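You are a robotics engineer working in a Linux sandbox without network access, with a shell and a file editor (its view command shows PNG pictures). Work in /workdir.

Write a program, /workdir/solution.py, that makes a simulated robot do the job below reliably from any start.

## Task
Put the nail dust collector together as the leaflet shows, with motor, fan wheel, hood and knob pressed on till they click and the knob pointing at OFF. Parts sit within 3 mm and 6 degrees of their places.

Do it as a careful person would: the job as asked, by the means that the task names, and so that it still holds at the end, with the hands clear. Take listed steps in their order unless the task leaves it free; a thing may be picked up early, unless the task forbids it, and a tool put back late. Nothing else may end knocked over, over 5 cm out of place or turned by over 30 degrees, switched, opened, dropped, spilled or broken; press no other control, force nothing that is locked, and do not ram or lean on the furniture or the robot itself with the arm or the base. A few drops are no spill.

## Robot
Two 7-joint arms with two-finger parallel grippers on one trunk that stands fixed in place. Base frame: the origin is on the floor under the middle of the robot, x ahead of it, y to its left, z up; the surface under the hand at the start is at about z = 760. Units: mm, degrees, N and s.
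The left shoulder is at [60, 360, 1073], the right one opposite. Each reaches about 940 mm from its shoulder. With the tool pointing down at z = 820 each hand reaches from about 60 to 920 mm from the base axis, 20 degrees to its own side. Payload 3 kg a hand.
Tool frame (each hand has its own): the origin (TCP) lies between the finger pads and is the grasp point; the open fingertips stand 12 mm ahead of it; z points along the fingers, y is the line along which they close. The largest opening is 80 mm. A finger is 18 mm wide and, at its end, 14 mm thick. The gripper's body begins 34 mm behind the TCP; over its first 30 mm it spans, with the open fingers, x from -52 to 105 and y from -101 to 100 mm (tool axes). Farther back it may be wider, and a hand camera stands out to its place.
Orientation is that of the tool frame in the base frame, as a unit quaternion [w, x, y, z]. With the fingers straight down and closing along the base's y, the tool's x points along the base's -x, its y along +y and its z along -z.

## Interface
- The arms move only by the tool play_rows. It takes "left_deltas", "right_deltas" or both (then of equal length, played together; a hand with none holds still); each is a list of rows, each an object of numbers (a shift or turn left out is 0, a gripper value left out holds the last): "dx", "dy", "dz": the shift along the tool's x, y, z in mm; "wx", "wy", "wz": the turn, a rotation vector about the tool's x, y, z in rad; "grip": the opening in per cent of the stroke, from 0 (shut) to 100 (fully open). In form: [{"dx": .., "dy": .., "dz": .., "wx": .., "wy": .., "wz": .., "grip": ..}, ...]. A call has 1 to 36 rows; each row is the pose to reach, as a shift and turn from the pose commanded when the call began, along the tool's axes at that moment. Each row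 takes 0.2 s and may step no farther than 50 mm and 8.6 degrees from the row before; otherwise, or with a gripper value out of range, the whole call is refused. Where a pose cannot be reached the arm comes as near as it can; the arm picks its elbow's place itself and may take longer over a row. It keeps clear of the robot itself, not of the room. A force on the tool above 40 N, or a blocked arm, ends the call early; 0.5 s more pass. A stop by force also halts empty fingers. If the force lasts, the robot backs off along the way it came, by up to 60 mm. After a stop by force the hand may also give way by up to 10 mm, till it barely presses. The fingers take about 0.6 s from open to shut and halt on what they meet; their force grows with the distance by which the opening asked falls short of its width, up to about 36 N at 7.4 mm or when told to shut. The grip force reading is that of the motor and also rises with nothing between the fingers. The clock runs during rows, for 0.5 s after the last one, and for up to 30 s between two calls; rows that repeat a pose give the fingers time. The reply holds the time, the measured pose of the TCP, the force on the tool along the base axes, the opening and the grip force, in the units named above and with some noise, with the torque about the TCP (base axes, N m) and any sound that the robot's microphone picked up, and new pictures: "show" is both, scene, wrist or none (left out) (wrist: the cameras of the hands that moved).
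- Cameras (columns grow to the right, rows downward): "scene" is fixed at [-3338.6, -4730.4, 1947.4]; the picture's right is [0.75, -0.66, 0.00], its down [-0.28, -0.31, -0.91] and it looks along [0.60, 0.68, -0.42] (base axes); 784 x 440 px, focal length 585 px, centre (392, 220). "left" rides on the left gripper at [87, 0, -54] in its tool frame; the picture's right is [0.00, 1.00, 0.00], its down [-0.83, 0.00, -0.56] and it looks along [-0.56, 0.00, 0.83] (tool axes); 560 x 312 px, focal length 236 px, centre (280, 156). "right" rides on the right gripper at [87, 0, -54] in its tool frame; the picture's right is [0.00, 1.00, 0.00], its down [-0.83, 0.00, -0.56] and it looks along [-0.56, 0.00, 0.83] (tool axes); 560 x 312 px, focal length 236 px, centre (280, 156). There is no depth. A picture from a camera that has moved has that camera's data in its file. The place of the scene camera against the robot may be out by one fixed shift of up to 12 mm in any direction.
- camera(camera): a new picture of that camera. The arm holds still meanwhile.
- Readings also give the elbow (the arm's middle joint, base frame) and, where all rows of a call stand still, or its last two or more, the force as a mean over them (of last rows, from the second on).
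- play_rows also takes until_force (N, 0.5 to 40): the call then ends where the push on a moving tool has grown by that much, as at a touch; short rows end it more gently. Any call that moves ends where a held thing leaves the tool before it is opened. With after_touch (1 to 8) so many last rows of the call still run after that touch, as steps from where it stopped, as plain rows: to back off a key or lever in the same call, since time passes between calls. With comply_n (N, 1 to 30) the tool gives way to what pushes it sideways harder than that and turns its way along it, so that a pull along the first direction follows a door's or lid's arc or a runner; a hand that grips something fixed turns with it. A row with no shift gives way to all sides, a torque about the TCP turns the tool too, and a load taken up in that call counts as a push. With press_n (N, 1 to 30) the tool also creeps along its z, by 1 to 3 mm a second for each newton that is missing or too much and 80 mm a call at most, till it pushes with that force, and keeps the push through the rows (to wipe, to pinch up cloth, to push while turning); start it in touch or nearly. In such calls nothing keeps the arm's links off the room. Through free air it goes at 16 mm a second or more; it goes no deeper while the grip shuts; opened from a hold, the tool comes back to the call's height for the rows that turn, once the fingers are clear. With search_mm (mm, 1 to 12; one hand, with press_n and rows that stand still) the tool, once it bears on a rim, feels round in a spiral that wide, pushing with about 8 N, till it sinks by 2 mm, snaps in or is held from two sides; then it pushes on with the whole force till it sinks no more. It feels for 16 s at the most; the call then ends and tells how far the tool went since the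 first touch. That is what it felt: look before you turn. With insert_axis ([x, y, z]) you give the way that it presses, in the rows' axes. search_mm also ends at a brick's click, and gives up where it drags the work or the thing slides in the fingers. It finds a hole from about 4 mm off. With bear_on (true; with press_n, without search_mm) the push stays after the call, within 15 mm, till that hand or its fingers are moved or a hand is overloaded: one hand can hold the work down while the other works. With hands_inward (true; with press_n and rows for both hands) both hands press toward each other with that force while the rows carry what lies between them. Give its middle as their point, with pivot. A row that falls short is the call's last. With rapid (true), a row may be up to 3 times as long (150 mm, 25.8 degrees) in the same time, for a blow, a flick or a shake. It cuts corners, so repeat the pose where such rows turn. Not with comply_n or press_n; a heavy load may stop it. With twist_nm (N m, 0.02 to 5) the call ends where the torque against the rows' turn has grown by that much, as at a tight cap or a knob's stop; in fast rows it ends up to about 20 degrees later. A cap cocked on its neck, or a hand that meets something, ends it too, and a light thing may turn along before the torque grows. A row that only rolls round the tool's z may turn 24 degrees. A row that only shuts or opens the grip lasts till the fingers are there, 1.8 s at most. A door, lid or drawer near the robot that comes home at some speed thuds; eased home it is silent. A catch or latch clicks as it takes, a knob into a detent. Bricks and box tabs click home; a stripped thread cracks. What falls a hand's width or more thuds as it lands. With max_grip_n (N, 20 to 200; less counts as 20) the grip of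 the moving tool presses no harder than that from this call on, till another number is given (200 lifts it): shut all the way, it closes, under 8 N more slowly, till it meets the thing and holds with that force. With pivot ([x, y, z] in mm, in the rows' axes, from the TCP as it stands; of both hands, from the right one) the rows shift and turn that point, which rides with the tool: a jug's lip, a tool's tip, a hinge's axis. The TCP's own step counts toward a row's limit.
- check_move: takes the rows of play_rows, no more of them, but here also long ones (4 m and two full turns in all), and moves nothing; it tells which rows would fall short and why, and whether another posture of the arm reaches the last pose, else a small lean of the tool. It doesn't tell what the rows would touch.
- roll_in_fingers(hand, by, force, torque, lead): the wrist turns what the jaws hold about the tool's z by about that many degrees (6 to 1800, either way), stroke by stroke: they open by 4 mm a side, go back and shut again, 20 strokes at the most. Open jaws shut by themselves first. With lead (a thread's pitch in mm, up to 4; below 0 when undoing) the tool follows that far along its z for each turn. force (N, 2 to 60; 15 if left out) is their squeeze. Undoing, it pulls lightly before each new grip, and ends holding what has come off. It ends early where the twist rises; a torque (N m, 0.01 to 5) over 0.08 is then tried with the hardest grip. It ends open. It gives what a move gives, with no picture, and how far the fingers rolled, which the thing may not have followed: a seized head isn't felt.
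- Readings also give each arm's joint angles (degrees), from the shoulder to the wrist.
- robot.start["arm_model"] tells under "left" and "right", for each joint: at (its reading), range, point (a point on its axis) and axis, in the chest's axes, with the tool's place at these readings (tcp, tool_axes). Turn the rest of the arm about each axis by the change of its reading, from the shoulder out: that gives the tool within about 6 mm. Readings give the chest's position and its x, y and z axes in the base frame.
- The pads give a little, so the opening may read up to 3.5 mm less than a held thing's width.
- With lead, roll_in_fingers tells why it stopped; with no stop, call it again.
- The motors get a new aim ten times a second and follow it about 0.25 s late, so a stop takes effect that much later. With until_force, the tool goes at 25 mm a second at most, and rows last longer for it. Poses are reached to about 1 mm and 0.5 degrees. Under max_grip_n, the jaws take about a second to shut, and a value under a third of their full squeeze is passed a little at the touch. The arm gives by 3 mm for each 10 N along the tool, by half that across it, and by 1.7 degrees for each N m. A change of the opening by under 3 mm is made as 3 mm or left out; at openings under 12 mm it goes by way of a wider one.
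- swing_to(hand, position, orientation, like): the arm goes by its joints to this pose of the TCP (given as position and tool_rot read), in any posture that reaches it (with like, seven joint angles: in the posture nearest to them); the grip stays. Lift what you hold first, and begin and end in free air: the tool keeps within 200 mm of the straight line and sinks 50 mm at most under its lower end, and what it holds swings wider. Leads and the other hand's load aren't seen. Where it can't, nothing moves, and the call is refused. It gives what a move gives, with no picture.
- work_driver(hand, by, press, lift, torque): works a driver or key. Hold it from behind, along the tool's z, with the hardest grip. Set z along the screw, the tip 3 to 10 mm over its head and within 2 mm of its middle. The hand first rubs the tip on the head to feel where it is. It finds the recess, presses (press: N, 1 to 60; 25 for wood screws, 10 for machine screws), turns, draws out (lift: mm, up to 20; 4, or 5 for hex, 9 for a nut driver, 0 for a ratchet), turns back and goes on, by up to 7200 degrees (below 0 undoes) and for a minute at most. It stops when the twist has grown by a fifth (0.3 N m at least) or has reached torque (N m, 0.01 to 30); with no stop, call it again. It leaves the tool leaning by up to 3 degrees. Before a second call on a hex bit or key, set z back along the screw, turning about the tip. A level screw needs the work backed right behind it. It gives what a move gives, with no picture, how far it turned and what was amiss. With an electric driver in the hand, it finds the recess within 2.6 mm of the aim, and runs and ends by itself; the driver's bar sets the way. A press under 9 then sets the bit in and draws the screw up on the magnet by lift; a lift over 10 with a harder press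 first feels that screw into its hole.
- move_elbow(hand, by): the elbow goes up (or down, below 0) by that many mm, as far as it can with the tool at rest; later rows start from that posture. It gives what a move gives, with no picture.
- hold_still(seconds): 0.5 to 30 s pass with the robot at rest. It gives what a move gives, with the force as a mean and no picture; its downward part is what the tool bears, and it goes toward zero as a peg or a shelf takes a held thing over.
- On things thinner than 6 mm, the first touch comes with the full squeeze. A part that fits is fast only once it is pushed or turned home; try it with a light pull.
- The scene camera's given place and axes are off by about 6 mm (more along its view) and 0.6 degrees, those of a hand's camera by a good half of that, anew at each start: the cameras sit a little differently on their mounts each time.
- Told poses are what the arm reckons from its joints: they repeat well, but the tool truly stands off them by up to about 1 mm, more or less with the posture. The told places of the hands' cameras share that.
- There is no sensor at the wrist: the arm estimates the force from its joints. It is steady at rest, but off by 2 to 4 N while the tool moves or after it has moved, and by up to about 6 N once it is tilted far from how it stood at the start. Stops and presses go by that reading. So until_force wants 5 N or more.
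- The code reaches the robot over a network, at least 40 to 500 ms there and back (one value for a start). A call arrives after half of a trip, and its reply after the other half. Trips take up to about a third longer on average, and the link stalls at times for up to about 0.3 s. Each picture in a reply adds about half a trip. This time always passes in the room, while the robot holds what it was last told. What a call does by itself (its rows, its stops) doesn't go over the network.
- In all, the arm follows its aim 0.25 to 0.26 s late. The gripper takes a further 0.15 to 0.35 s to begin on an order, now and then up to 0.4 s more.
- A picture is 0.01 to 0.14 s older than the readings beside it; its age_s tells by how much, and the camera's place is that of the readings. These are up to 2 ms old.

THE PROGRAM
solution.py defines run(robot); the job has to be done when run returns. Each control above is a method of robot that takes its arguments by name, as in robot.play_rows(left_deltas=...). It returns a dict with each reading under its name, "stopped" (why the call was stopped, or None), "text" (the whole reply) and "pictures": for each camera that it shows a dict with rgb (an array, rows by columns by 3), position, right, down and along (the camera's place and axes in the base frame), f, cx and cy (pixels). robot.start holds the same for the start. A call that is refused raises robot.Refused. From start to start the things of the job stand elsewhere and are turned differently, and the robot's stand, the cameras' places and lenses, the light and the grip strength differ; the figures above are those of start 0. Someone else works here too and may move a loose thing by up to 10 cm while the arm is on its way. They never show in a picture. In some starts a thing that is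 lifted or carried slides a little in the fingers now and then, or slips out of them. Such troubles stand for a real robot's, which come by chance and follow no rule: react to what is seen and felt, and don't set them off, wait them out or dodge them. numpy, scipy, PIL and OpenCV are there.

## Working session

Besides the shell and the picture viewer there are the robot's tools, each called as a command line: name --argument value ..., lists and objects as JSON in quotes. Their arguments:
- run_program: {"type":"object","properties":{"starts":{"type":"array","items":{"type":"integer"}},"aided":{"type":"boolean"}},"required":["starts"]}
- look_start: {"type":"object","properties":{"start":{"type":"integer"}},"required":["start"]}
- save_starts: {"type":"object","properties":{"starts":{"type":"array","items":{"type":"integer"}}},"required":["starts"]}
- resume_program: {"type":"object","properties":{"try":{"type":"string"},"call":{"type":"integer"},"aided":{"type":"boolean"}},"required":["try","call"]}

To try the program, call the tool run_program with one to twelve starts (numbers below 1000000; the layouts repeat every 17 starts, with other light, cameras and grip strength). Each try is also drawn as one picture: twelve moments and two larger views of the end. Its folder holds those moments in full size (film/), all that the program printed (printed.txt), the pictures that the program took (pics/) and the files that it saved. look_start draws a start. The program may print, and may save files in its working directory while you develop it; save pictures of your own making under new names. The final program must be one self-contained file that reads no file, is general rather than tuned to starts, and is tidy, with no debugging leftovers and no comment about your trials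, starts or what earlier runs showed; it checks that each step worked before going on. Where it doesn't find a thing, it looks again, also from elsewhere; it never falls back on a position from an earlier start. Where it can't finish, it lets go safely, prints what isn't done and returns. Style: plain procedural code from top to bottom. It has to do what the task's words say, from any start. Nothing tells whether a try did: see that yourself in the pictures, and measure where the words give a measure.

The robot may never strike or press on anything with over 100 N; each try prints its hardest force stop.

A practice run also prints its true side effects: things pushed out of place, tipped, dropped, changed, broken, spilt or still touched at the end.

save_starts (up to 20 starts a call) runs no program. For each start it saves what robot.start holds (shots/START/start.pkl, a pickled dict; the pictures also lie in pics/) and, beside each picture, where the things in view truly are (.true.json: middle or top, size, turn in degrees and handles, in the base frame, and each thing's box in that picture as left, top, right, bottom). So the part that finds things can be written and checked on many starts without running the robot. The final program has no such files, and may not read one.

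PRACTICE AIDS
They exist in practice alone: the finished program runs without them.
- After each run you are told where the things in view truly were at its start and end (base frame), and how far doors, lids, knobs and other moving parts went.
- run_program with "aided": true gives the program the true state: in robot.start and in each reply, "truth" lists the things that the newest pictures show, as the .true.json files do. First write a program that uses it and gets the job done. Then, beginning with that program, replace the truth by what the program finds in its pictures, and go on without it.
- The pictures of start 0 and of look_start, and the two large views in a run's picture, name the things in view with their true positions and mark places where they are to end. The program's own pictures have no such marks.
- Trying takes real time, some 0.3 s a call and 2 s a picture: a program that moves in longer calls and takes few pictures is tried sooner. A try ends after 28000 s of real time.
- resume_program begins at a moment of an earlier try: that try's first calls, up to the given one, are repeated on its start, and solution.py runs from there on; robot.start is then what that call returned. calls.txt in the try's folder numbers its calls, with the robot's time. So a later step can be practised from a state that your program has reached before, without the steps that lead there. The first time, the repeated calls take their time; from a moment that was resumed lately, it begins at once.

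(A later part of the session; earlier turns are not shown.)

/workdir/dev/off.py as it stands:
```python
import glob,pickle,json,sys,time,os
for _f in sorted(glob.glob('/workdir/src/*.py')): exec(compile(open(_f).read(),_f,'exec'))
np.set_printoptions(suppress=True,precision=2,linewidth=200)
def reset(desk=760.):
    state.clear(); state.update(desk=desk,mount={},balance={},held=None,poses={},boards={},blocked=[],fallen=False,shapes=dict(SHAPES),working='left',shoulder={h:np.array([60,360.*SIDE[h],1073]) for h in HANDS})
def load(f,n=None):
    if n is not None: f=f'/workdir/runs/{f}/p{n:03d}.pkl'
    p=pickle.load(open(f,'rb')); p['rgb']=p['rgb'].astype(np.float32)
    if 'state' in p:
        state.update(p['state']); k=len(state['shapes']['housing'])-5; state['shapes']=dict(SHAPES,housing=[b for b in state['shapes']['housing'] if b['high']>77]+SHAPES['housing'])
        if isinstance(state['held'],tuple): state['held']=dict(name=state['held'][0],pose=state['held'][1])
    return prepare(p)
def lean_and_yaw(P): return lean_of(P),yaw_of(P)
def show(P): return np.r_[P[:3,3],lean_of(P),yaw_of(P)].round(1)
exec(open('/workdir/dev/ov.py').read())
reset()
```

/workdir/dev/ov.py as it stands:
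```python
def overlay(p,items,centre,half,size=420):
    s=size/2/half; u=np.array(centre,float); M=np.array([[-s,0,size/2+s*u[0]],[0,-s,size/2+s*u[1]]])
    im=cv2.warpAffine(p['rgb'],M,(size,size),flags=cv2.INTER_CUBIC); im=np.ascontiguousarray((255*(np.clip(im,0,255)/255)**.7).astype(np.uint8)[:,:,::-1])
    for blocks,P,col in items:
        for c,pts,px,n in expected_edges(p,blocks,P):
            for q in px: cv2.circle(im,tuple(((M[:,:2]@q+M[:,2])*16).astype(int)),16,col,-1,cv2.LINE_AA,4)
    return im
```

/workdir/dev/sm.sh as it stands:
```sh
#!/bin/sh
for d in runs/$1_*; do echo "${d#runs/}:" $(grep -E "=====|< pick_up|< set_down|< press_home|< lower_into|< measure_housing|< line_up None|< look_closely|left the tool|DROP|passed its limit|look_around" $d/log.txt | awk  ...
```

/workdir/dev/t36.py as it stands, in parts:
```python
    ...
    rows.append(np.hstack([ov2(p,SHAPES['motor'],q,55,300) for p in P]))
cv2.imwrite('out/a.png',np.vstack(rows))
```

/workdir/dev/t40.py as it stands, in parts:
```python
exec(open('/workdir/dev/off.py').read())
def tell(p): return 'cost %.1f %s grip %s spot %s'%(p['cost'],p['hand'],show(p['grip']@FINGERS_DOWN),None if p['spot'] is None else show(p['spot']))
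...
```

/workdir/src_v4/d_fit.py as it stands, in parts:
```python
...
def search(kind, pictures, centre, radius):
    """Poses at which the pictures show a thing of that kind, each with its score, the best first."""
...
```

run_program --starts '[0,2,6,7,9,11,15,16]' --aided true

```text
start 0: the program ran to its end; ended at 1239 s after 442 calls; force stops 0; side effects: none; picture: runs/027_start0/film.png
truly, at the start (base frame, mm): dust collector housing middle [699.0, -30.0, 798.0], turned 13.0 degrees; fan guard middle [741.0, 343.0, 780.0], turned -174.0 degrees; filter cassette middle [644.0, -396.0, 777.0], turned 0.0 degrees; filter cassette middle [756.0, -399.0, 777.0], turned 65.0 degrees; fan motor middle [638.0, 168.0, 783.0], turned -94.0 degrees; fan wheel middle [732.0, 157.0, 777.0], turned 131.0 degrees; grille hood middle [729.0, -236.0, 784.0], turned 0.0 degrees; speed knob middle [642.0, 243.0, 775.0], turned -4.0 degrees; teal parts board middle [705.0, 259.0, 767.0], turned -94.0 degrees; blue parts board middle [687.0, -308.0, 763.0], turned -90.0 degrees
truly, at the end (base frame, mm): dust collector housing middle [700.0, -30.0, 798.0], turned 13.0 degrees; filter cassette middle [646.0, -42.0, 828.0], turned 12.0 degrees; filter cassette middle [713.0, -27.0, 828.0], turned -167.0 degrees; grille hood middle [700.0, -139.0, 819.0], turned 9.0 degrees; speed knob middle [642.0, 243.0, 775.0], turned -4.0 degrees
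truly, parts that move: acetone pump slides from 0 (shut) to 8 (open) mm: -0 at the start, -0 to -0 on the way, -0 at the end; shaker start button slides from 0 (shut) to 3 (open) mm: -0 at the start, -0 to -0 on the way, -0 at the end; pink curing lamp ten second button slides from 0 (shut) to 3 (open) mm: -0 at the start, -0 to -0 on the way, -0 at the end; pink curing lamp thirty second button slides from 0 (shut) to 3 (open) mm: -0 at the start, -0 to -0 on the way, -0 at the end; pink curing lamp sixty second button slides from 0 (shut) to 3 (open) mm: -0 at the start, -0 to -0 on the way, -0 at the end; drill bit turns from 0 (shut) to 360 (open) degrees: 0 at the start, 0 to 0 on the way, 0 at the end
Fitted the motor.
Fitted the wheel.
Fitted the guard.
Fitted the filter 2.
Fitted the filter 1.
Stopped: the hood is nowhere to be seen. Not fitted: hood, knob.
calls [442, 129] cpu 347

start 2: the program ran to its end; ended at 789 s after 341 calls; force stops 0; side effects: none; picture: runs/027_start2/film.png
truly, at the start (base frame, mm): dust collector housing middle [622.0, -164.0, 802.0], turned 161.0 degrees; fan guard middle [727.0, 197.0, 785.0], turned -11.0 degrees; filter cassette middle [477.0, -398.0, 781.0], turned -148.0 degrees; filter cassette middle [627.0, -491.0, 781.0], turned 1.0 degrees; fan motor middle [609.0, -14.0, 784.0], turned 12.0 degrees; fan wheel middle [720.0, 32.0, 781.0], turned -23.0 degrees; grille hood middle [640.0, -339.0, 788.0], turned -24.0 degrees; speed knob middle [617.0, 171.0, 779.0], turned 7.0 degrees; blue parts board middle [553.0, -395.0, 767.0], turned -103.0 degrees; teal parts board middle [672.0, 131.0, 771.0], turned -100.0 degrees; practice nail middle [839.0, -32.0, 776.0], turned -106.0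 degrees; practice nail middle [859.0, 51.0, 776.0], turned -100.0 degrees
truly, at the end (base frame, mm): dust collector housing middle [623.0, -164.0, 802.0], turned 161.0 degrees; fan guard middle [643.0, -172.0, 826.0], turned -20.0 degrees; filter cassette middle [612.0, -161.0, 832.0], turned 160.0 degrees; filter cassette middle [674.0, -182.0, 832.0], turned -20.0 degrees; fan wheel middle [643.0, -171.0, 805.0], turned -100.0 degrees; grille hood middle [643.0, -171.0, 848.0], turned 160.0 degrees; speed knob middle [558.0, -124.0, 839.0], turned 160.0 degrees; blue parts board middle [553.0, -395.0, 767.0], turned -103.0 degrees
truly, parts that move: acetone pump slides from 0 (shut) to 8 (open) mm: -0 at the start, -0 to -0 on the way, -0 at the end; pink curing lamp thirty second button slides from 0 (shut) to 3 (open) mm: -0 at the start, -0 to -0 on the way, -0 at the end; pink curing lamp sixty second button slides from 0 (shut) to 3 (open) mm: -0 at the start, -0 to -0 on the way, -0 at the end; pink curing lamp ten second button slides from 0 (shut) to 3 (open) mm: -0 at the start, -0 to -0 on the way, -0 at the end
Fitted the motor.
Fitted the wheel.
Fitted the guard.
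Fitted the filter 1.
Fitted the filter 2.
Fitted the hood.
Fitted the knob.
calls [341, 74] cpu 134

start 6: the program ran to its end; ended at 1224 s after 469 calls; force stops 0; side effects: none; picture: runs/027_start6/film.png
truly, at the start (base frame, mm): dust collector housing middle [668.0, 15.0, 801.0], turned -93.0 degrees; fan guard middle [714.0, 369.0, 784.0], turned 92.0 degrees; filter cassette middle [534.0, -345.0, 780.0], turned -96.0 degrees; filter cassette middle [634.0, -351.0, 780.0], turned -9.0 degrees; fan motor middle [626.0, 191.0, 786.0], turned 13.0 degrees; fan wheel middle [708.0, 201.0, 780.0], turned -95.0 degrees; grille hood middle [689.0, -215.0, 787.0], turned -86.0 degrees; speed knob middle [626.0, 249.0, 778.0], turned 90.0 degrees; teal parts board middle [675.0, 282.0, 770.0], turned -95.0 degrees; blue parts board middle [606.0, -257.0, 766.0], turned -99.0 degrees; practice nail middle [847.0, 144.0, 774.0], turned -99.0 degrees; practice nail middle [857.0, 229.0, 774.0], turned -93.0 degrees; gel brush middle [768.0, -93.0, 768.0], turned -99.0 degrees; cotton pad middle [779.0, -379.0, 767.0], its own corners [[746.0, -352.0, 766.0], [751.0, -402.0, 766.0], [812.0, -405.0, 766.0], [807.0, -355.0, 766.0]], 100% lying open; gel brush middle [802.0, -97.0, 768.0], turned -96.0 degrees; cotton pad middle [787.0, -310.0, 767.0], its own corners [[759.0, -279.0, 766.0], [755.0, -328.0, 766.0], [814.0, -342.0, 766.0], [819.0, -292.0, 766.0]], 100% lying open
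truly, at the end (base frame, mm): dust collector housing middle [668.0, 15.0, 801.0], turned -93.0 degrees; grille hood middle [669.0, 36.0, 847.0], turned -93.0 degrees; speed knob middle [510.0, -311.0, 778.0], turned 115.0 degrees
truly, parts that move: acetone pump slides from 0 (shut) to 8 (open) mm: -0 at the start, -0 to -0 on the way, -0 at the end; pink curing lamp ten second button slides from 0 (shut) to 3 (open) mm: -0 at the start, -0 to -0 on the way, -0 at the end; pink curing lamp thirty second button slides from 0 (shut) to 3 (open) mm: -0 at the start, -0 to -0 on the way, -0 at the end
Fitted the motor.
Fitted the wheel.
Fitted the guard.
Fitted the filter 1.
Fitted the filter 2.
Fitted the hood.
Stopped: the knob is nowhere to be seen. Not fitted: knob.
calls [469, 123] cpu 262

start 7: the program ran to its end; ended at 1297 s after 455 calls; force stops 0; side effects: none; picture: runs/027_start7/film.png
truly, at the start (base frame, mm): dust collector housing middle [664.0, 124.0, 802.0], turned 170.0 degrees; fan guard middle [776.0, 423.0, 779.0], turned 89.0 degrees; filter cassette middle [587.0, -213.0, 781.0], turned -155.0 degrees; filter cassette middle [733.0, -213.0, 781.0], turned -141.0 degrees; fan motor middle [624.0, 251.0, 787.0], turned 169.0 degrees; fan wheel middle [722.0, 296.0, 781.0], turned -91.0 degrees; grille hood middle [658.0, -61.0, 788.0], turned 150.0 degrees; speed knob middle [645.0, 366.0, 778.0], turned -84.0 degrees; blue parts board middle [657.0, -134.0, 767.0], turned -91.0 degrees; teal parts board middle [683.0, 374.0, 771.0], turned -91.0 degrees; practice nail middle [864.0, 242.0, 775.0], turned -94.0 degrees; practice nail middle [867.0, 326.0, 775.0], turned -88.0 degrees; cotton pad middle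 [843.0, -216.0, 768.0], its own corners [[812.0, -187.0, 767.0], [812.0, -237.0, 767.0], [873.0, -245.0, 767.0], [873.0, -195.0, 767.0]], 100% lying open
truly, at the end (base frame, mm): dust collector housing middle [665.0, 126.0, 802.0], turned 171.0 degrees; fan guard middle [686.0, 122.0, 826.0], turned -9.0 degrees; filter cassette middle [720.0, 117.0, 832.0], turned 171.0 degrees; filter cassette middle [652.0, 128.0, 832.0], turned 170.0 degrees; fan wheel middle [686.0, 122.0, 805.0], turned 121.0 degrees; grille hood middle [697.0, -13.0, 787.0], turned 168.0 degrees; speed knob middle [645.0, 366.0, 778.0], turned -84.0 degrees
truly, parts that move: pink curing lamp ten second button slides from 0 (shut) to 3 (open) mm: -0 at the start, -0 to -0 on the way, -0 at the end; pink curing lamp thirty second button slides from 0 (shut) to 3 (open) mm: -0 at the start, -0 to -0 on the way, -0 at the end; pink curing lamp sixty second button slides from 0 (shut) to 3 (open) mm: -0 at the start, -0 to -0 on the way, -0 at the end; drill bit turns from 0 (shut) to 360 (open) degrees: 0 at the start, 0 to 0 on the way, 0 at the end
Fitted the motor.
Fitted the wheel.
Fitted the guard.
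Fitted the filter 1.
Fitted the filter 2.
Stopped: the hood won't go into its place. Not fitted: hood, knob.
calls [455, 115] cpu 341

start 9: the program ran to its end; ended at 965 s after 386 calls; force stops 0; side effects: dc knob on the floor; picture: runs/027_start9/film.png
truly, at the start (base frame, mm): dust collector housing middle [657.0, 25.0, 798.0], turned -96.0 degrees; fan guard middle [649.0, 396.0, 778.0], turned -85.0 degrees; filter cassette middle [564.0, -338.0, 777.0], turned -81.0 degrees; filter cassette middle [693.0, -344.0, 777.0], turned 5.0 degrees; fan motor middle [571.0, 188.0, 783.0], turned -90.0 degrees; fan wheel middle [657.0, 215.0, 776.0], turned -22.0 degrees; grille hood middle [604.0, -190.0, 783.0], turned -61.0 degrees; speed knob middle [569.0, 263.0, 774.0], turned 0.0 degrees; blue parts board middle [642.0, -261.0, 763.0], turned -85.0 degrees; teal parts board middle [631.0, 283.0, 766.0], turned -90.0 degrees; cotton pad middle [821.0, -364.0, 763.0], its own corners [[786.0, -341.0, 763.0], [796.0, -391.0, 763.0], [857.0, -386.0, 763.0], [846.0, -337.0, 763.0]], 100% lying open; cotton pad middle [821.0, -295.0, 764.0], its own corners [[790.0, -267.0, 763.0], [791.0, -316.0, 763.0], [852.0, -323.0, 763.0], [850.0, -273.0, 763.0]], 100% lying open; instrument tray middle [827.0, -512.0, 775.0], turned -90.0 degrees
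truly, at the end (base frame, mm): dust collector housing middle [657.0, 26.0, 798.0], turned -96.0 degrees; grille hood middle [659.0, 47.0, 843.0], turned -96.0 degrees; speed knob middle [243.0, 17.0, 14.0], turned -90.0 degrees; dust collector leaflet middle [607.0, 703.0, 893.0], turned -88.0 degrees
truly, parts that move: acetone pump slides from 0 (shut) to 8 (open) mm: -0 at the start, -0 to -0 on the way, -0 at the end
Fitted the motor.
Fitted the wheel.
Fitted the guard.
Fitted the filter 1.
Fitted the filter 2.
Fitted the hood.
Stopped: row 1 steps farther than a row can; nothing moved. Not fitted: knob.
calls [386, 90] cpu 194

start 11: the program ran to its end; ended at 1040 s after 437 calls; force stops 1, the hardest at 44 N; side effects: none; picture: runs/027_start11/film.png
truly, at the start (base frame, mm): dust collector housing middle [618.0, 27.0, 804.0], turned -92.0 degrees; fan guard middle [634.0, 362.0, 785.0], turned -107.0 degrees; filter cassette middle [573.0, -342.0, 783.0], turned -6.0 degrees; filter cassette middle [659.0, -351.0, 783.0], turned -6.0 degrees; fan motor middle [619.0, 190.0, 789.0], turned -81.0 degrees; fan wheel middle [715.0, 223.0, 782.0], turned -81.0 degrees; grille hood middle [685.0, -203.0, 789.0], turned 30.0 degrees; speed knob middle [628.0, 239.0, 780.0], turned -80.0 degrees; blue parts board middle [625.0, -259.0, 769.0], turned -96.0 degrees; teal parts board middle [664.0, 293.0, 772.0], turned -81.0 degrees; practice nail middle [855.0, 165.0, 777.0], turned -95.0 degrees; practice nail middle [859.0, 250.0, 777.0], turned -89.0 degrees; cotton pad middle [827.0, -362.0, 769.0], its own corners [[792.0, -338.0, 769.0], [801.0, -387.0, 769.0], [861.0, -386.0, 769.0], [853.0, -336.0, 769.0]],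 100% lying open; cotton pad middle [830.0, -293.0, 770.0], its own corners [[800.0, -263.0, 769.0], [799.0, -313.0, 769.0], [859.0, -322.0, 769.0], [860.0, -272.0, 769.0]], 100% lying open; practice nail middle [862.0, 335.0, 777.0], turned -89.0 degrees; instrument tray middle [826.0, -509.0, 781.0], turned -92.0 degrees
truly, at the end (base frame, mm): dust collector housing middle [618.0, 33.0, 804.0], turned -91.0 degrees; filter cassette middle [618.0, 21.0, 834.0], turned -91.0 degrees; grille hood middle [619.0, 55.0, 849.0], turned -92.0 degrees; speed knob middle [601.0, -41.0, 840.0], turned -91.0 degrees
truly, parts that move: acetone pump slides from 0 (shut) to 8 (open) mm: -0 at the start, -0 to -0 on the way, -0 at the end
Fitted the motor.
Fitted the wheel.
Fitted the guard.
Fitted the filter 1.
Fitted the filter 2.
Fitted the hood.
Fitted the knob.
calls [437, 100] cpu 205

start 15: the program ran to its end; ended at 844 s after 308 calls; force stops 0; side effects: none; picture: runs/027_start15/film.png
truly, at the start (base frame, mm): dust collector housing middle [655.0, 227.0, 800.0], turned -88.0 degrees; fan guard middle [663.0, 573.0, 778.0], turned 14.0 degrees; filter cassette middle [593.0, -142.0, 779.0], turned -9.0 degrees; filter cassette middle [716.0, -143.0, 779.0], turned 7.0 degrees; fan motor middle [557.0, 381.0, 785.0], turned 3.0 degrees; fan wheel middle [640.0, 452.0, 779.0], turned -75.0 degrees; grille hood middle [675.0, 7.0, 786.0], turned -83.0 degrees; speed knob middle [558.0, 448.0, 777.0], turned -12.0 degrees; blue parts board middle [663.0, -61.0, 765.0], turned -83.0 degrees; teal parts board middle [582.0, 518.0, 769.0], turned -75.0 degrees; cotton pad middle [847.0, -132.0, 766.0], its own corners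 [[809.0, -113.0, 765.0], [824.0, -161.0, 765.0], [884.0, -151.0, 765.0], [869.0, -103.0, 765.0]], 100% lying open; cotton pad middle [840.0, -64.0, 766.0], its own corners [[806.0, -39.0, 765.0], [812.0, -88.0, 765.0], [873.0, -89.0, 765.0], [866.0, -39.0, 765.0]], 100% lying open; instrument tray middle [867.0, -279.0, 777.0], turned -84.0 degrees
truly, at the end (base frame, mm): dust collector housing middle [655.0, 227.0, 800.0], turned -88.0 degrees; fan guard middle [663.0, 573.0, 778.0], turned 14.0 degrees; filter cassette middle [593.0, -142.0, 779.0], turned -9.0 degrees; filter cassette middle [716.0, -143.0, 779.0], turned 7.0 degrees; fan motor middle [654.0, 249.0, 788.0], turned 10.0 degrees; fan wheel middle [653.0, 262.0, 807.0], turned 73.0 degrees; grille hood middle [675.0, 7.0, 786.0], turned -83.0 degrees; speed knob middle [558.0, 448.0, 777.0], turned -12.0 degrees; teal parts board middle [582.0, 518.0, 769.0], turned -75.0 degrees
truly, parts that move: acetone pump slides from 0 (shut) to 8 (open) mm: -0 at the start, -0 to -0 on the way, -0 at the end; pink curing lamp ten second button slides from 0 (shut) to 3 (open) mm: -0 at the start, -0 to -0 on the way, -0 at the end; pink curing lamp thirty second button slides from 0 (shut) to 3 (open) mm: -0 at the start, -0 to -0 on the way, -0 at the end; pink curing lamp sixty second button slides from 0 (shut) to 3 (open) mm: -0 at the start, -0 to -0 on the way, -0 at the end
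Fitted the motor.
Stopped: the wheel won't go into its place. Not fitted: wheel, guard, filter 1, filter 2, hood, knob.
calls [308, 84] cpu 169

start 16: the program ran to its end; ended at 1238 s after 611 calls; force stops 0; side effects: none; picture: runs/027_start16/film.png
truly, at the start (base frame, mm): dust collector housing middle [771.0, 52.0, 801.0], turned 14.0 degrees; fan guard middle [858.0, 368.0, 783.0], turned -102.0 degrees; filter cassette middle [674.0, -308.0, 780.0], turned 109.0 degrees; filter cassette middle [826.0, -323.0, 780.0], turned 179.0 degrees; fan motor middle [739.0, 233.0, 786.0], turned -102.0 degrees; fan wheel middle [841.0, 229.0, 779.0], turned -102.0 degrees; grille hood middle [770.0, -170.0, 786.0], turned -90.0 degrees; speed knob middle [770.0, 345.0, 777.0], turned 162.0 degrees; teal parts board middle [818.0, 313.0, 769.0], turned -102.0 degrees; blue parts board middle [750.0, -236.0, 766.0], turned -90.0 degrees
truly, at the end (base frame, mm): dust collector housing middle [771.0, 52.0, 801.0], turned 14.0 degrees; fan guard middle [768.0, 76.0, 840.0], turned -161.0 degrees; filter cassette middle [674.0, -308.0, 780.0], turned 109.0 degrees; filter cassette middle [811.0, -160.0, 799.0], turned -176.0 degrees; fan wheel middle [750.0, 46.0, 803.0], turned -111.0 degrees; grille hood middle [770.0, -170.0, 786.0], turned -90.0 degrees
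truly, parts that move: acetone pump slides from 0 (shut) to 8 (open) mm: -0 at the start, -0 to -0 on the way, -0 at the end
Fitted the motor.
Fitted the wheel.
Fitted the guard.
Stopped: the filter 2 won't go into its place. Not fitted: filter 2, filter 1, hood, knob.
calls [611, 161] cpu 199
```

```bash
cd /workdir; sh dev/sm.sh 027
```

```text
027_start0: | motor: .77 SLIP pick_! .73 p l| wheel: .88 p DROP line_! .29 P| guard: .77 p DROP line_! .58 p l .21| filter: .92 p DROP line_! .81 p l .68| filter: .84 p l .89| hood: .78 p DROP line_! .77 pick_! .79 p SLIP line_! .85 .76 pick_! .30 .31 .25 .24 .24 .28 .23 .35 .32 .32
027_start11: | motor: .71 p l| wheel: .91 p DROP line_! .92 p l| guard: .82 p DROP line_! .82 p l .26| filter: .91 p DROP line_! .79 pick_! .80 pick_! .81 pick_! .84 .81 .90 LIMIT pick_! .74 .91 p l .84| filter: .90 p l .85| hood: .86 p DROP line_! .25 P| knob: .98 p DROP line_! .51 p lower! l
027_start15: | motor: .72 p l| wheel: .92 p DROP line_! .31 .54 pick_! .52 pick_! .53 pick_! .53 pick_! .61 pick_! .58 pick_! .52 pick_! .54 pick_! .51 pick_! .52 pick_! .51 pick_! .55 pick_! .61
027_start16: | motor: .66 p l| wheel: .84 p DROP line_! .73 p l| guard: .52 p DROP line_! .67| filter: .90 p DROP line_! .84 p lower! lower! lower! lower! set_d! measu! .82 p lower! lower! lower! lower! set_d! measu! .83 p lower! line_! set_d! measu! .84 p lower! lower! lower! lower! set_d! measu! .82 p lower! line_! set_d! measu! .85 p lower! line_! set_d! measu! .85 p lower! lower! lower! lower! set_d! measu! .84 p lower! lower! lower! lower! set_d! measu! .84 p lower! lower! lower! lower! set_d! measu! .85 p lower! lower! lower! lower! set_d! measu! .86 p line_! set_d! measu! .85 p lower! lower! lower! lower! set_d! measu! .83 p lower! lower! lower! line_! set_d!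 measu!
027_start2: | motor: .79 p l| wheel: .90 p DROP line_! .84 p l| guard: .54 p DROP line_! .54 p l .23| filter: .84 p DROP line_! .86 p l .76| filter: .84 p l .75| hood: .85 p DROP line_! .79 p l P| knob: .98 p DROP line_! .98 p l
027_start6: | motor: .71 p l| wheel: .88 p DROP line_! .54 p l| guard: .52 p DROP line_! .79 pick_! .47 pick_! .81 p l .27| filter: .86 p DROP line_! .83 p l .87| filter: .83 p l .84| hood: .86 p DROP line_! .86 .86 p l P| knob: .97 p DROP line_! .28 .46 .43 p set_d! .32 .51 .76 .17
027_start7: | motor: .68 p l| wheel: .90 p DROP line_! .61 .62 p l| guard: .73 p DROP line_! .53 .64 p l .08| filter: .83 p DROP line_! .72| filter: .89 p l .90| hood: .88 p DROP line_! .89 p SLIP line_! .84 .85 .86 pick_! .82 pick_! .83 pick_! .86 .88 .84 .88 .84 .88 .84
027_start9: | motor: .63 p l| wheel: .91 p DROP line_! .18 P| guard: .74 p DROP line_! .74 p l .19| filter: .82 p DROP line_! .83| filter: .88 p l .97| hood: .91 p DROP line_! .86 p l P| knob: .99 p DROP line_! .76 .80 pick_! .83 .80 .81 p set_d! .61 p set_d!
```

```bash
cd /workdir; cat dev/t34.py | head -20; f() { sed -n "/===== $2/,\$p" runs/$1/log.txt | grep -E "STOP|DROP|HEARD|< measure N|< pick_up|< set_down|> pick_up|> drag|press_n|< look_closely" | cut -c1-${4:-165} | head -$3; }; f 027_start7 hood 32
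```

```text
exec(open('/workdir/dev/t10.py').read().split("if __name")[0])
import re
for d in sorted(glob.glob('runs/%s*'%sys.argv[1])):
    t=open(d+'/log.txt').read(); t=t[t.index('===== '+(sys.argv[2] if len(sys.argv)>2 else '')):]; H=None; print(d[5:]); n=0
    for l in t.split('\n'):
        m=re.search(r'#(\d+) pic(\d+)',l)
        if m: n=int(m[2]); c=m[1]
        if l.startswith('====='): print(' ',l)
        if 'DROP' in l or 'left the tool' in l: print('   DROP at',apply(inverse(H),eval(re.search(r'p (\(.*?\))',l)[1])).round())
        if '< look_closely' in l or l.startswith('< measure '):
            H=pickle.load(open(d+'/p%03d.pkl'%n,'rb'))['state']['poses']['housing']; v=eval(re.search(r'(\[.*?\])',l)[1]); at=apply(inverse(H),v[:3]).round()
            if 'look_c' in l: last='   #%s pic%d %s %s lean %s'%(c,n,l.split()[2][2:6],at,v[3:5]); print(last)
            else: print('      ->',l[l.index('ERR'):])
        if l.startswith('  > pick_up'): print('     ',l[14:150].replace('.0,',',').replace('-0,','0,'))
        if l.startswith('  < pick_up False'): print('      pick failed')
        if 'passed its limit' in l: print('      LIMIT',l.strip()[:50],re.search(r'limit at (\d+)',l)[1])
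  < look_closely ((0.88, [658.6, -61.0, 770.6, -0.0, -0.0, 150.1]), (0.88, [658.6, -61.0, 770.6, -0.0, -0.0, 150.1])) 1.1s
< measure None [658.6, -61.0, 770.6, -0.0, -0.0, 150.1] ERR [0.6, -0.0, 0.1, 0.1] 1.1s
  > pick_up hood {cost:3.38, hand:left, grip:[-1.2, -39.0, 35.8, -5.0, -6.0, 179.7], spot:None}
  < pick_up True 0.1s
    DROP t=601.9 p (682.60, 25.70, 893.30)
  < look_closely ((0.89, [664.4, -46.6, 770.6, 0.0, 0.0, 151.1]), (0.89, [664.4, -46.6, 770.6, 0.0, 0.0, 151.1]), (0.89, [664.4, -46.6, 770.6, 0.0, 0.0, 151.1]), (0.
< measure None [664.4, -46.6, 770.6, 0.0, 0.0, 151.1] ERR [0.4, 0.4, 0.1, 0.1] 17.3s
  > pick_up hood {cost:3.79, hand:left, grip:[-1.2, -39.0, 35.8, -5.0, -6.0, 179.7], spot:None}
  < pick_up True 0.1s
    #270 t=662.4 play_ l n=4 p (683.90, -12.90, 892.50) F (0.90, -2.10, 1.60) w 0.00 STOP stopped in row 4 (left hand): the held thing left the tool; the commanded p
  < look_closely ((0.84, [691.8, -21.7, 771.1, -5.1, 2.1, 161.3]), (0.84, [691.8, -21.7, 771.1, -5.1, 2.1, 161.3]), (0.84, [691.8, -21.7, 771.1, -5.1, 2.1, 161.3]), 
< measure None [691.8, -21.7, 771.1, -5.1, 2.1, 161.3] ERR [-0.6, -0.2, 0.5, 0.3] 18.6s
  > drag_clear hood
  < look_closely ((0.85, [691.5, -21.6, 771.1, -4.8, 2.6, 161.3]), (0.85, [691.5, -21.6, 771.1, -4.8, 2.6, 161.3]), (0.85, [691.5, -21.6, 771.1, -4.8, 2.6, 161.3]), 
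< measure None [691.5, -21.6, 771.1, -4.8, 2.6, 161.3] ERR [-0.7, -0.1, 0.5, 0.3] 18.7s
  > drag_clear hood
  < look_closely ((0.86, [691.6, -21.8, 770.9, -5.0, 2.5, 161.4]), (0.85, [691.6, -21.8, 770.9, -5.0, 2.5, 161.4]), (0.85, [691.6, -21.8, 770.9, -4.9, 2.5, 161.4]), 
< measure None [691.6, -21.8, 770.9, -5.0, 2.5, 161.4] ERR [-0.6, -0.3, 0.3, 0.4] 18.0s
  > pick_up hood {cost:66.30, hand:right, grip:[-28.4, -34.9, 45.9, -25.7, -22.4, -5.4], spot:[645.2, -73.2, 770.3, -0.0, 0.0, 120.0]}
    #318 t=841.1 play_ r n=8 until_force=7 p (731.30, 4.40, 817.00) F (-0.40, -2.80, -0.40) w 39.50 STOP stopped in row 8 (right hand): the force on the tool changed
  < pick_up False 0.1s
  < look_closely ((0.82, [691.6, -21.9, 770.9, -4.9, 2.4, 161.4]), (0.82, [691.6, -21.9, 770.9, -5.0, 2.5, 161.4])) 1.1s
< measure None [691.6, -21.9, 770.9, -4.9, 2.4, 161.4] ERR [-0.7, -0.4, 0.3, 0.4] 1.1s
  > pick_up hood {cost:66.24, hand:right, grip:[-28.4, -34.9, 45.9, -25.7, -22.4, 174.6], spot:[645.2, -157.2, 770.3, -0.0, 0.0, 165.0]}
    #330 t=871.6 play_ r n=8 until_force=7 p (731.80, 4.40, 815.40) F (0.50, -2.10, -0.50) w 39.70 STOP stopped in row 8 (right hand): the force on the tool changed 
  < pick_up False 0.1s
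  < look_closely ((0.83, [691.9, -21.9, 770.7, -4.8, 2.3, 161.4]), (0.83, [691.9, -21.9, 770.7, -4.8, 2.3, 161.4])) 1.1s
< measure None [691.9, -21.9, 770.7, -4.8, 2.3, 161.4] ERR [-0.4, -0.4, 0.1, 0.4] 1.1s
  > pick_up hood {cost:65.71, hand:right, grip:[-27.4, -34.9, 45.5, -25.4, -16.8, -4.0], spot:[603.2, -87.2, 770.3, -0.0, 0.0, 135.0]}
  < pick_up False 0.1s
  < look_closely ((0.86, [696.5, -14.5, 769.4, -3.0, 2.0, 168.2]), (0.86, [696.5, -14.5, 769.4, -3.0, 2.0, 168.2]), (0.86, [696.5, -14.5, 769.4, -3.0, 2.0, 168.2]), 
< measure None [696.5, -14.5, 769.4, -3.0, 2.0, 168.2] ERR [0.1, 0.4, -0.1, 0.2] 16.9s
```

```bash
cd /workdir; grep -A9 "> drag_clear" runs/027_start7/log.txt | cut -c1-200 | head -12; cat > dev/scene.py <<'E'
# scene.py run:n ... -> half-size... full pictures side by side
exec(open('/workdir/dev/off.py').read())
ims=[]
for a in sys.argv[1:]:
    run,ns=a.split(':')
    for n in ns.split(','):
        p=load(run.replace('_','_start'),int(n)); im=np.ascontiguousarray(p['rgb'].astype(np.uint8)[:,:,::-1]); cv2.putText(im,run+':'+n,(3,14),0,.5,(0,0,255),1); ims.append(im)
while len(ims)%3: ims.append(ims[0]*0)
cv2.imwrite('out/a.png',np.vstack([np.hstack(ims[i:i+3]) for i in range(0,len(ims),3)]))
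E
python3 dev/t34.py 027_start0 hood | head -22;  python3 dev/t34.py 027_start6 knob;  python3 dev/t34.py 027_start9 knob; python3 dev/t34.py 027_start15 wheel | head -14; python3 dev/t34.py 027_start16 guard | head -9;  python3 dev/t34.py 027_start11 filter | head -28
```

```text
  > drag_clear hood
    #283 t=708.4 play_ l n=3 p (663.70, -46.90, 954.30) F (2.00, -1.20, 1.10) w 0.00
    #284 t=714.1 play_ l n=26 p (692.60, -19.30, 904.00) F (-0.10, -0.60, 2.10) w 0.00
    #285 t=718.4 play_ l n=18 until_force=12 p (692.30, -20.60, 822.10) F (0.30, -0.70, 0.60) w 0.00
    #286 t=721.4 play_ l n=12 until_force=6 p (692.60, -21.10, 802.20) F (-1.30, -3.30, 4.80) w 0.00
    #287 t=722.9 play_ l n=5 p (693.00, -20.00, 902.20) F (1.30, -1.00, 2.10) w 0.00
  < drag_clear None 0.0s
< move_part None 0.3s
> plan_move hood
< plan_move {cost:inf, hand:left, grip:[-29.4, -34.9, 46.3, -26.1, -28.0, -6.8], spot:None} 0.3s
--
  > drag_clear hood
027_start0
  ===== hood after call 242
   #246 pic61 0.78 [   3. -207.    6.] lean [0.0, -0.0]
      -> ERR [-0.1, 1.7, -0.0, -0.4] 1.1s
      od {cost:0.06, hand:right, grip:[0, -40, 32.5, 0, 0, 0.0], spot:None}
   DROP at [  -5. -187.  126.]
   #269 pic66 0.77 [   0. -144.    6.] lean [0.0, 0.0]
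      -> ERR [-0.4, 1.6, 0.3, 0.1] 17.4s
      od {cost:0.06, hand:right, grip:[0, -40, 32.5, 0, 0, 0.0], spot:None}
      pick failed
   #289 pic71 0.79 [  -1. -146.    6.] lean [0.0, 0.0]
      -> ERR [0.1, 1.0, 0.4, 0.5] 18.2s
      od {cost:0.06, hand:right, grip:[0, -40, 32.5, 0, 0, 0.0], spot:None}
   DROP at [ -1. -74. 125.]
   #311 pic76 0.85 [ -2. -83.  51.] lean [60.4, 9.8]
   #320 pic80 0.76 [ -2. -83.  51.] lean [60.4, 9.9]
      -> ERR [-0.4, 1.6, 0.3, -0.1] 36.1s
      od {cost:57.73, hand:right, grip:[0, -34.9, 43.2, -25, 0, 0.0], spot:[763.7, -327, 766.8, 0, 0, 45.0]}
      pick failed
   #339 pic85 0.30 [ -3. -85.  50.] lean [76.6, 11.8]
   #369 pic97 0.31 [468. 127.  58.] lean [-55.4, -15.3]
   #378 pic101 0.25 [488. 206.  77.] lean [28.6, 70.4]
027_start6
  ===== knob after call 331
   #336 pic80 0.97 [-205.  -75.    5.] lean [-0.0, -0.0]
      -> ERR [-0.3, -0.0, -0.6, -0.4] 0.9s
      ob {cost:1.03, hand:left, grip:[0, 0, 14.5, 0, 0, 140.0], spot:None}
   DROP at [-100.  -54.  128.]
   #359 pic85 0.28 [-92.  10.  15.] lean [22.7, 2.9]
   #368 pic89 0.46 [-315.  -11.   29.] lean [14.9, -0.7]
   #378 pic93 0.43 [-324.  -11.   22.] lean [12.7, 34.1]
      -> ERR [-0.3, -0.2, -3.8, 163.5] 33.4s
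      ob {cost:40.51, hand:left, grip:[0.9, -4.4, 3.3, -43.2, -8.4, -79.0], spot:[521.3, -311.9, 783.1, 0, 90, -101.0]}
   #402 pic99 0.32 [ 356. -139.   23.] lean [3.6, -84.8]
   #408 pic101 0.51 [ 358. -137.    5.] lean [-0.0, 0.0]
   #418 pic105 0.76 [ 357. -138.   21.] lean [-0.7, -2.1]
   #452 pic117 0.17 [ 249. -208.    6.] lean [-0.0, -0.0]
027_start9
  ===== knob after call 255
   #260 pic62 0.99 [-206. -110.    6.] lean [-0.0, -0.0]
      -> ERR [0.3, -0.1, -0.3, 0.5] 0.7s
      ob {cost:0.01, hand:left, grip:[0, 0, 14.5, 0, 0, -20.0], spot:None}
   DROP at [-77. -70. 131.]
   #284 pic67 0.76 [ -62. -113.   16.] lean [-0.3, -1.4]
   #293 pic71 0.80 [ -63. -114.   16.] lean [-0.0, -0.9]
      -> ERR [1.1, 0.2, -0.7, -152.9] 24.4s
      ob {cost:59.27, hand:right, grip:[0.3, 0.3, 1.5, 2.6, -3, 40.9], spot:[555.6, 286.5, 786.1, 0, -50, -139.1]}
      pick failed
   #305 pic74 0.83 [ -63. -116.   16.] lean [2.0, -2.3]
      -> ERR [0.1, 0.4, -0.7, -162.6] 0.7s
   #322 pic78 0.80 [ -59. -141.   16.] lean [2.5, -1.9]
      -> ERR [-0.1, 0.5, -0.8, -5.8] 13.3s
   #338 pic82 0.81 [ -87. -142.   16.] lean [0.1, -3.7]
      -> ERR [-0.2, 0.6, -0.9, -95.4] 13.1s
      ob {cost:56.98, hand:left, grip:[2.1, -0.6, 1.9, -5.1, -19.3, 165.2], spot:[625.6, -203.5, 786.1, 0, -50, 165.2]}
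   #360 pic86 0.61 [254.   3.  22.] lean [-2.0, -53.6]
      -> ERR [-0.0, -0.1, 2.3, 3.9] 0.7s
      ob {cost:34.19, hand:right, grip:[-1.3, -6.3, 6.9, -78.2, 16.7, -102.0], spot:[569.7, 286.5, 776.3, 0, 49, -78.0]}
027_start15
  ===== wheel after call 61
   #66 pic21 0.92 [-204.   -5.    6.] lean [0.0, 0.0]
      -> ERR [0.4, -0.3, -0.1, 0.0] 0.4s
      eel {cost:0.00, hand:left, grip:[0, 0, 27.8, 0, 0, -30.0], spot:None}
   DROP at [-29.   0. 120.]
   #89 pic26 0.31 [-15.   0.  46.] lean [-67.6, -0.3]
   #98 pic30 0.54 [-21.  -0.  50.] lean [-58.0, 0.8]
      -> ERR [-0.3, 15.1, 10.3, 0.0] 19.1s
      eel {cost:2.95, hand:left, grip:[0, 2.5, 29.4, -12, 0, 90.0], spot:None}
      pick failed
   #117 pic35 0.52 [-21.  -0.  50.] lean [-58.0, 0.7]
      -> ERR [-0.2, 15.2, 10.5, -0.0] 10.7s
      eel {cost:2.92, hand:left, grip:[0, 2.5, 29.4, -12, 0, 90.0], spot:None}
027_start16
  ===== guard after call 111
   #116 pic30 0.52 [185. 285.  13.] lean [-0.0, 0.0]
      -> ERR [0.4, 1.1, -0.5, -0.0] 1.2s
      ard {cost:1.39, hand:left, grip:[0, 16.3, 16.9, -6, 0, -90.0], spot:None}
   DROP at [ -1.  17. 115.]
   #140 pic35 0.67 [-0. -0. 53.] lean [0.0, 0.0]
      -> ERR [-6.4, -22.9, -17.5, -3.8] 11.7s
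  ===== filter 2 after call 140
027_start11
  ===== filter 1 after call 157
   #162 pic41 0.91 [399.  50.   6.] lean [-0.0, -0.0]
      -> ERR [-0.1, -0.1, 0.2, -0.1] 0.7s
      lter 1 {cost:0.19, hand:right, grip:[0, 0, 19.5, 0, 0, 90.0], spot:None}
   DROP at [139.  19. 116.]
   #185 pic46 0.79 [148.  39.  22.] lean [39.4, 8.6]
      -> ERR [-0.1, 0.1, 1.1, 0.4] 14.1s
      lter 1 {cost:25.44, hand:right, grip:[2.1, 32.5, 33.3, -11.9, 10.1, -91.1], spot:None}
      pick failed
   #196 pic49 0.80 [148.  39.  22.] lean [39.1, 8.4]
      -> ERR [-0.2, -0.1, 1.1, 0.3] 0.7s
      lter 1 {cost:21.56, hand:right, grip:[2.1, 30, 31.7, 0, 10, -90.0], spot:None}
      pick failed
   #207 pic52 0.81 [148.  39.  22.] lean [39.2, 8.4]
      -> ERR [-0.3, 0.0, 1.2, 0.3] 0.7s
      lter 1 {cost:23.20, hand:right, grip:[2.1, 30, 31.7, 0, 10, 90.0], spot:None}
      pick failed
   #218 pic55 0.84 [148.  39.  22.] lean [39.1, 8.2]
      -> ERR [-0.2, -0.1, 0.7, 0.2] 0.6s
   #233 pic59 0.81 [152.  42.   4.] lean [-8.1, 0.6]
      -> ERR [0.2, -0.4, 0.5, 0.2] 14.0s
   #250 pic63 0.90 [163.  19.   6.] lean [0.0, -0.0]
      -> ERR [0.0, 0.4, 0.2, -0.0] 14.0s
      lter 1 {cost:31.83, hand:right, grip:[-3.1, 30, 26.3, 0, -15, -90.0], spot:None}
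      LIMIT #256 t=620.2 play_ r n=3 p (606.20, -119.70, 803.7 44
      pick failed
   #271 pic68 0.74 [144.  22.   3.] lean [-8.4, 0.6]
```

```bash
cd /workdir; python3 dev/scene.py 027_0:78,79,82 027_15:27,28,29 027_16:32,33,34 027_7:72,73,74
```

```text
(no output)
```

View /workdir/out/a.png

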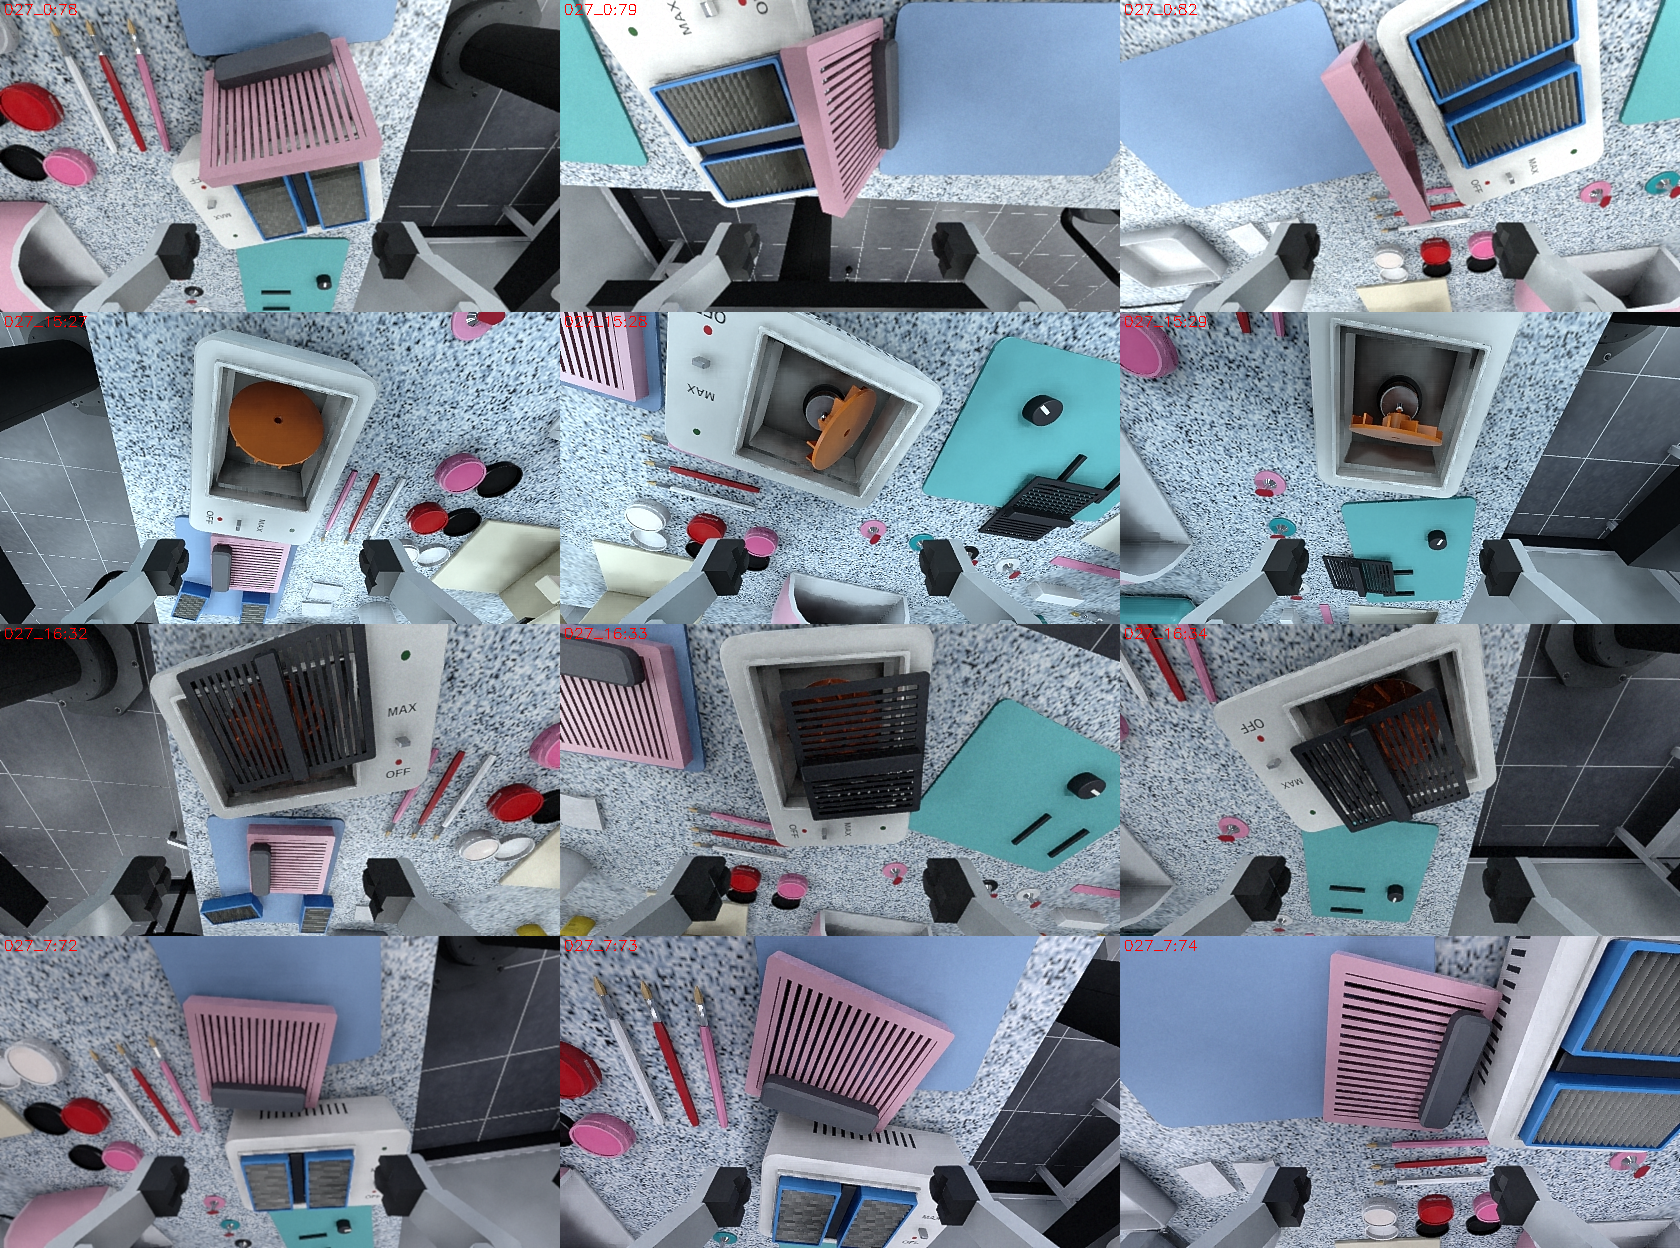

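```bash
cd /workdir; cat > dev/t44.py <<'E'
import re,glob,sys,numpy as np
tot=0; sl=0; starts=0
for d in sorted(sum([glob.glob('runs/%s*'%r) for r in sys.argv[1:]],[])):
    try: L=open(d+'/log.txt').read().split('\n')
    except: continue
    part=None; p0=None; starts+=1; k=0
    for i,l in enumerate(L):
        if l.startswith('====='): part=l.split()[1]
        if '> pick_up' in l: inpick=True
        m=re.search(r't=([\d.]+) play_ \w n=(\d+).* p \(([^)]*)\)',l)
        if m and 'until_force=7' in l and 'n=8' in l: p0=np.array(eval(m[3])); t0=float(m[1]); tot+=1; k+=1
        if 'left the tool' in l and p0 is not None: p=np.array(eval(m[3])); sl+=1; print(d[5:],part,'carry',k,'up %.0f across %.0f dt %.1f'%(p[2]-p0[2],np.hypot(*(p-p0)[:2]),float(m[1])-t0))
print(starts,tot,sl)
E
python3 dev/t44.py 01[5-9] 02
```

```text
018_start5 motor carry 1 up 26 across 1 dt 3.5
019_start11 guard carry 3 up 89 across 24 dt 4.1
019_start13 knob carry 7 up 115 across 1 dt 4.5
019_start5 motor carry 1 up 13 across 155 dt 11.3
019_start5 guard carry 3 up 25 across 0 dt 3.1
019_start5 hood carry 7 up 291 across 41 dt 41.3
019_start7 motor carry 1 up 88 across 144 dt 6.3
019_start8 motor carry 1 up 90 across 1 dt 4.5
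019_start8 motor carry 2 up 90 across 94 dt 5.9
020_start13 wheel carry 2 up 26 across 1 dt 3.2
020_start13 wheel carry 3 up 86 across 89 dt 5.8
020_start8 hood carry 6 up 85 across 1 dt 4.1
020_start9 wheel carry 2 up 26 across 1 dt 2.9
020_start9 hood carry 7 up 88 across 242 dt 6.8
021_start123 hood carry 6 up 87 across 78 dt 6.3
021_start129 guard carry 3 up 92 across 54 dt 4.7
021_start130 hood carry 6 up 86 across 1 dt 4.1
023_start11 motor carry 4 up 26 across 1 dt 2.7
026_start9 motor carry 1 up 82 across 36 dt 42.2
027_start0 motor carry 1 up 27 across 1 dt 2.8
027_start0 hood carry 11 up 87 across 111 dt 6.0
027_start7 hood carry 9 up 86 across 1 dt 4.2
73 436 22
```

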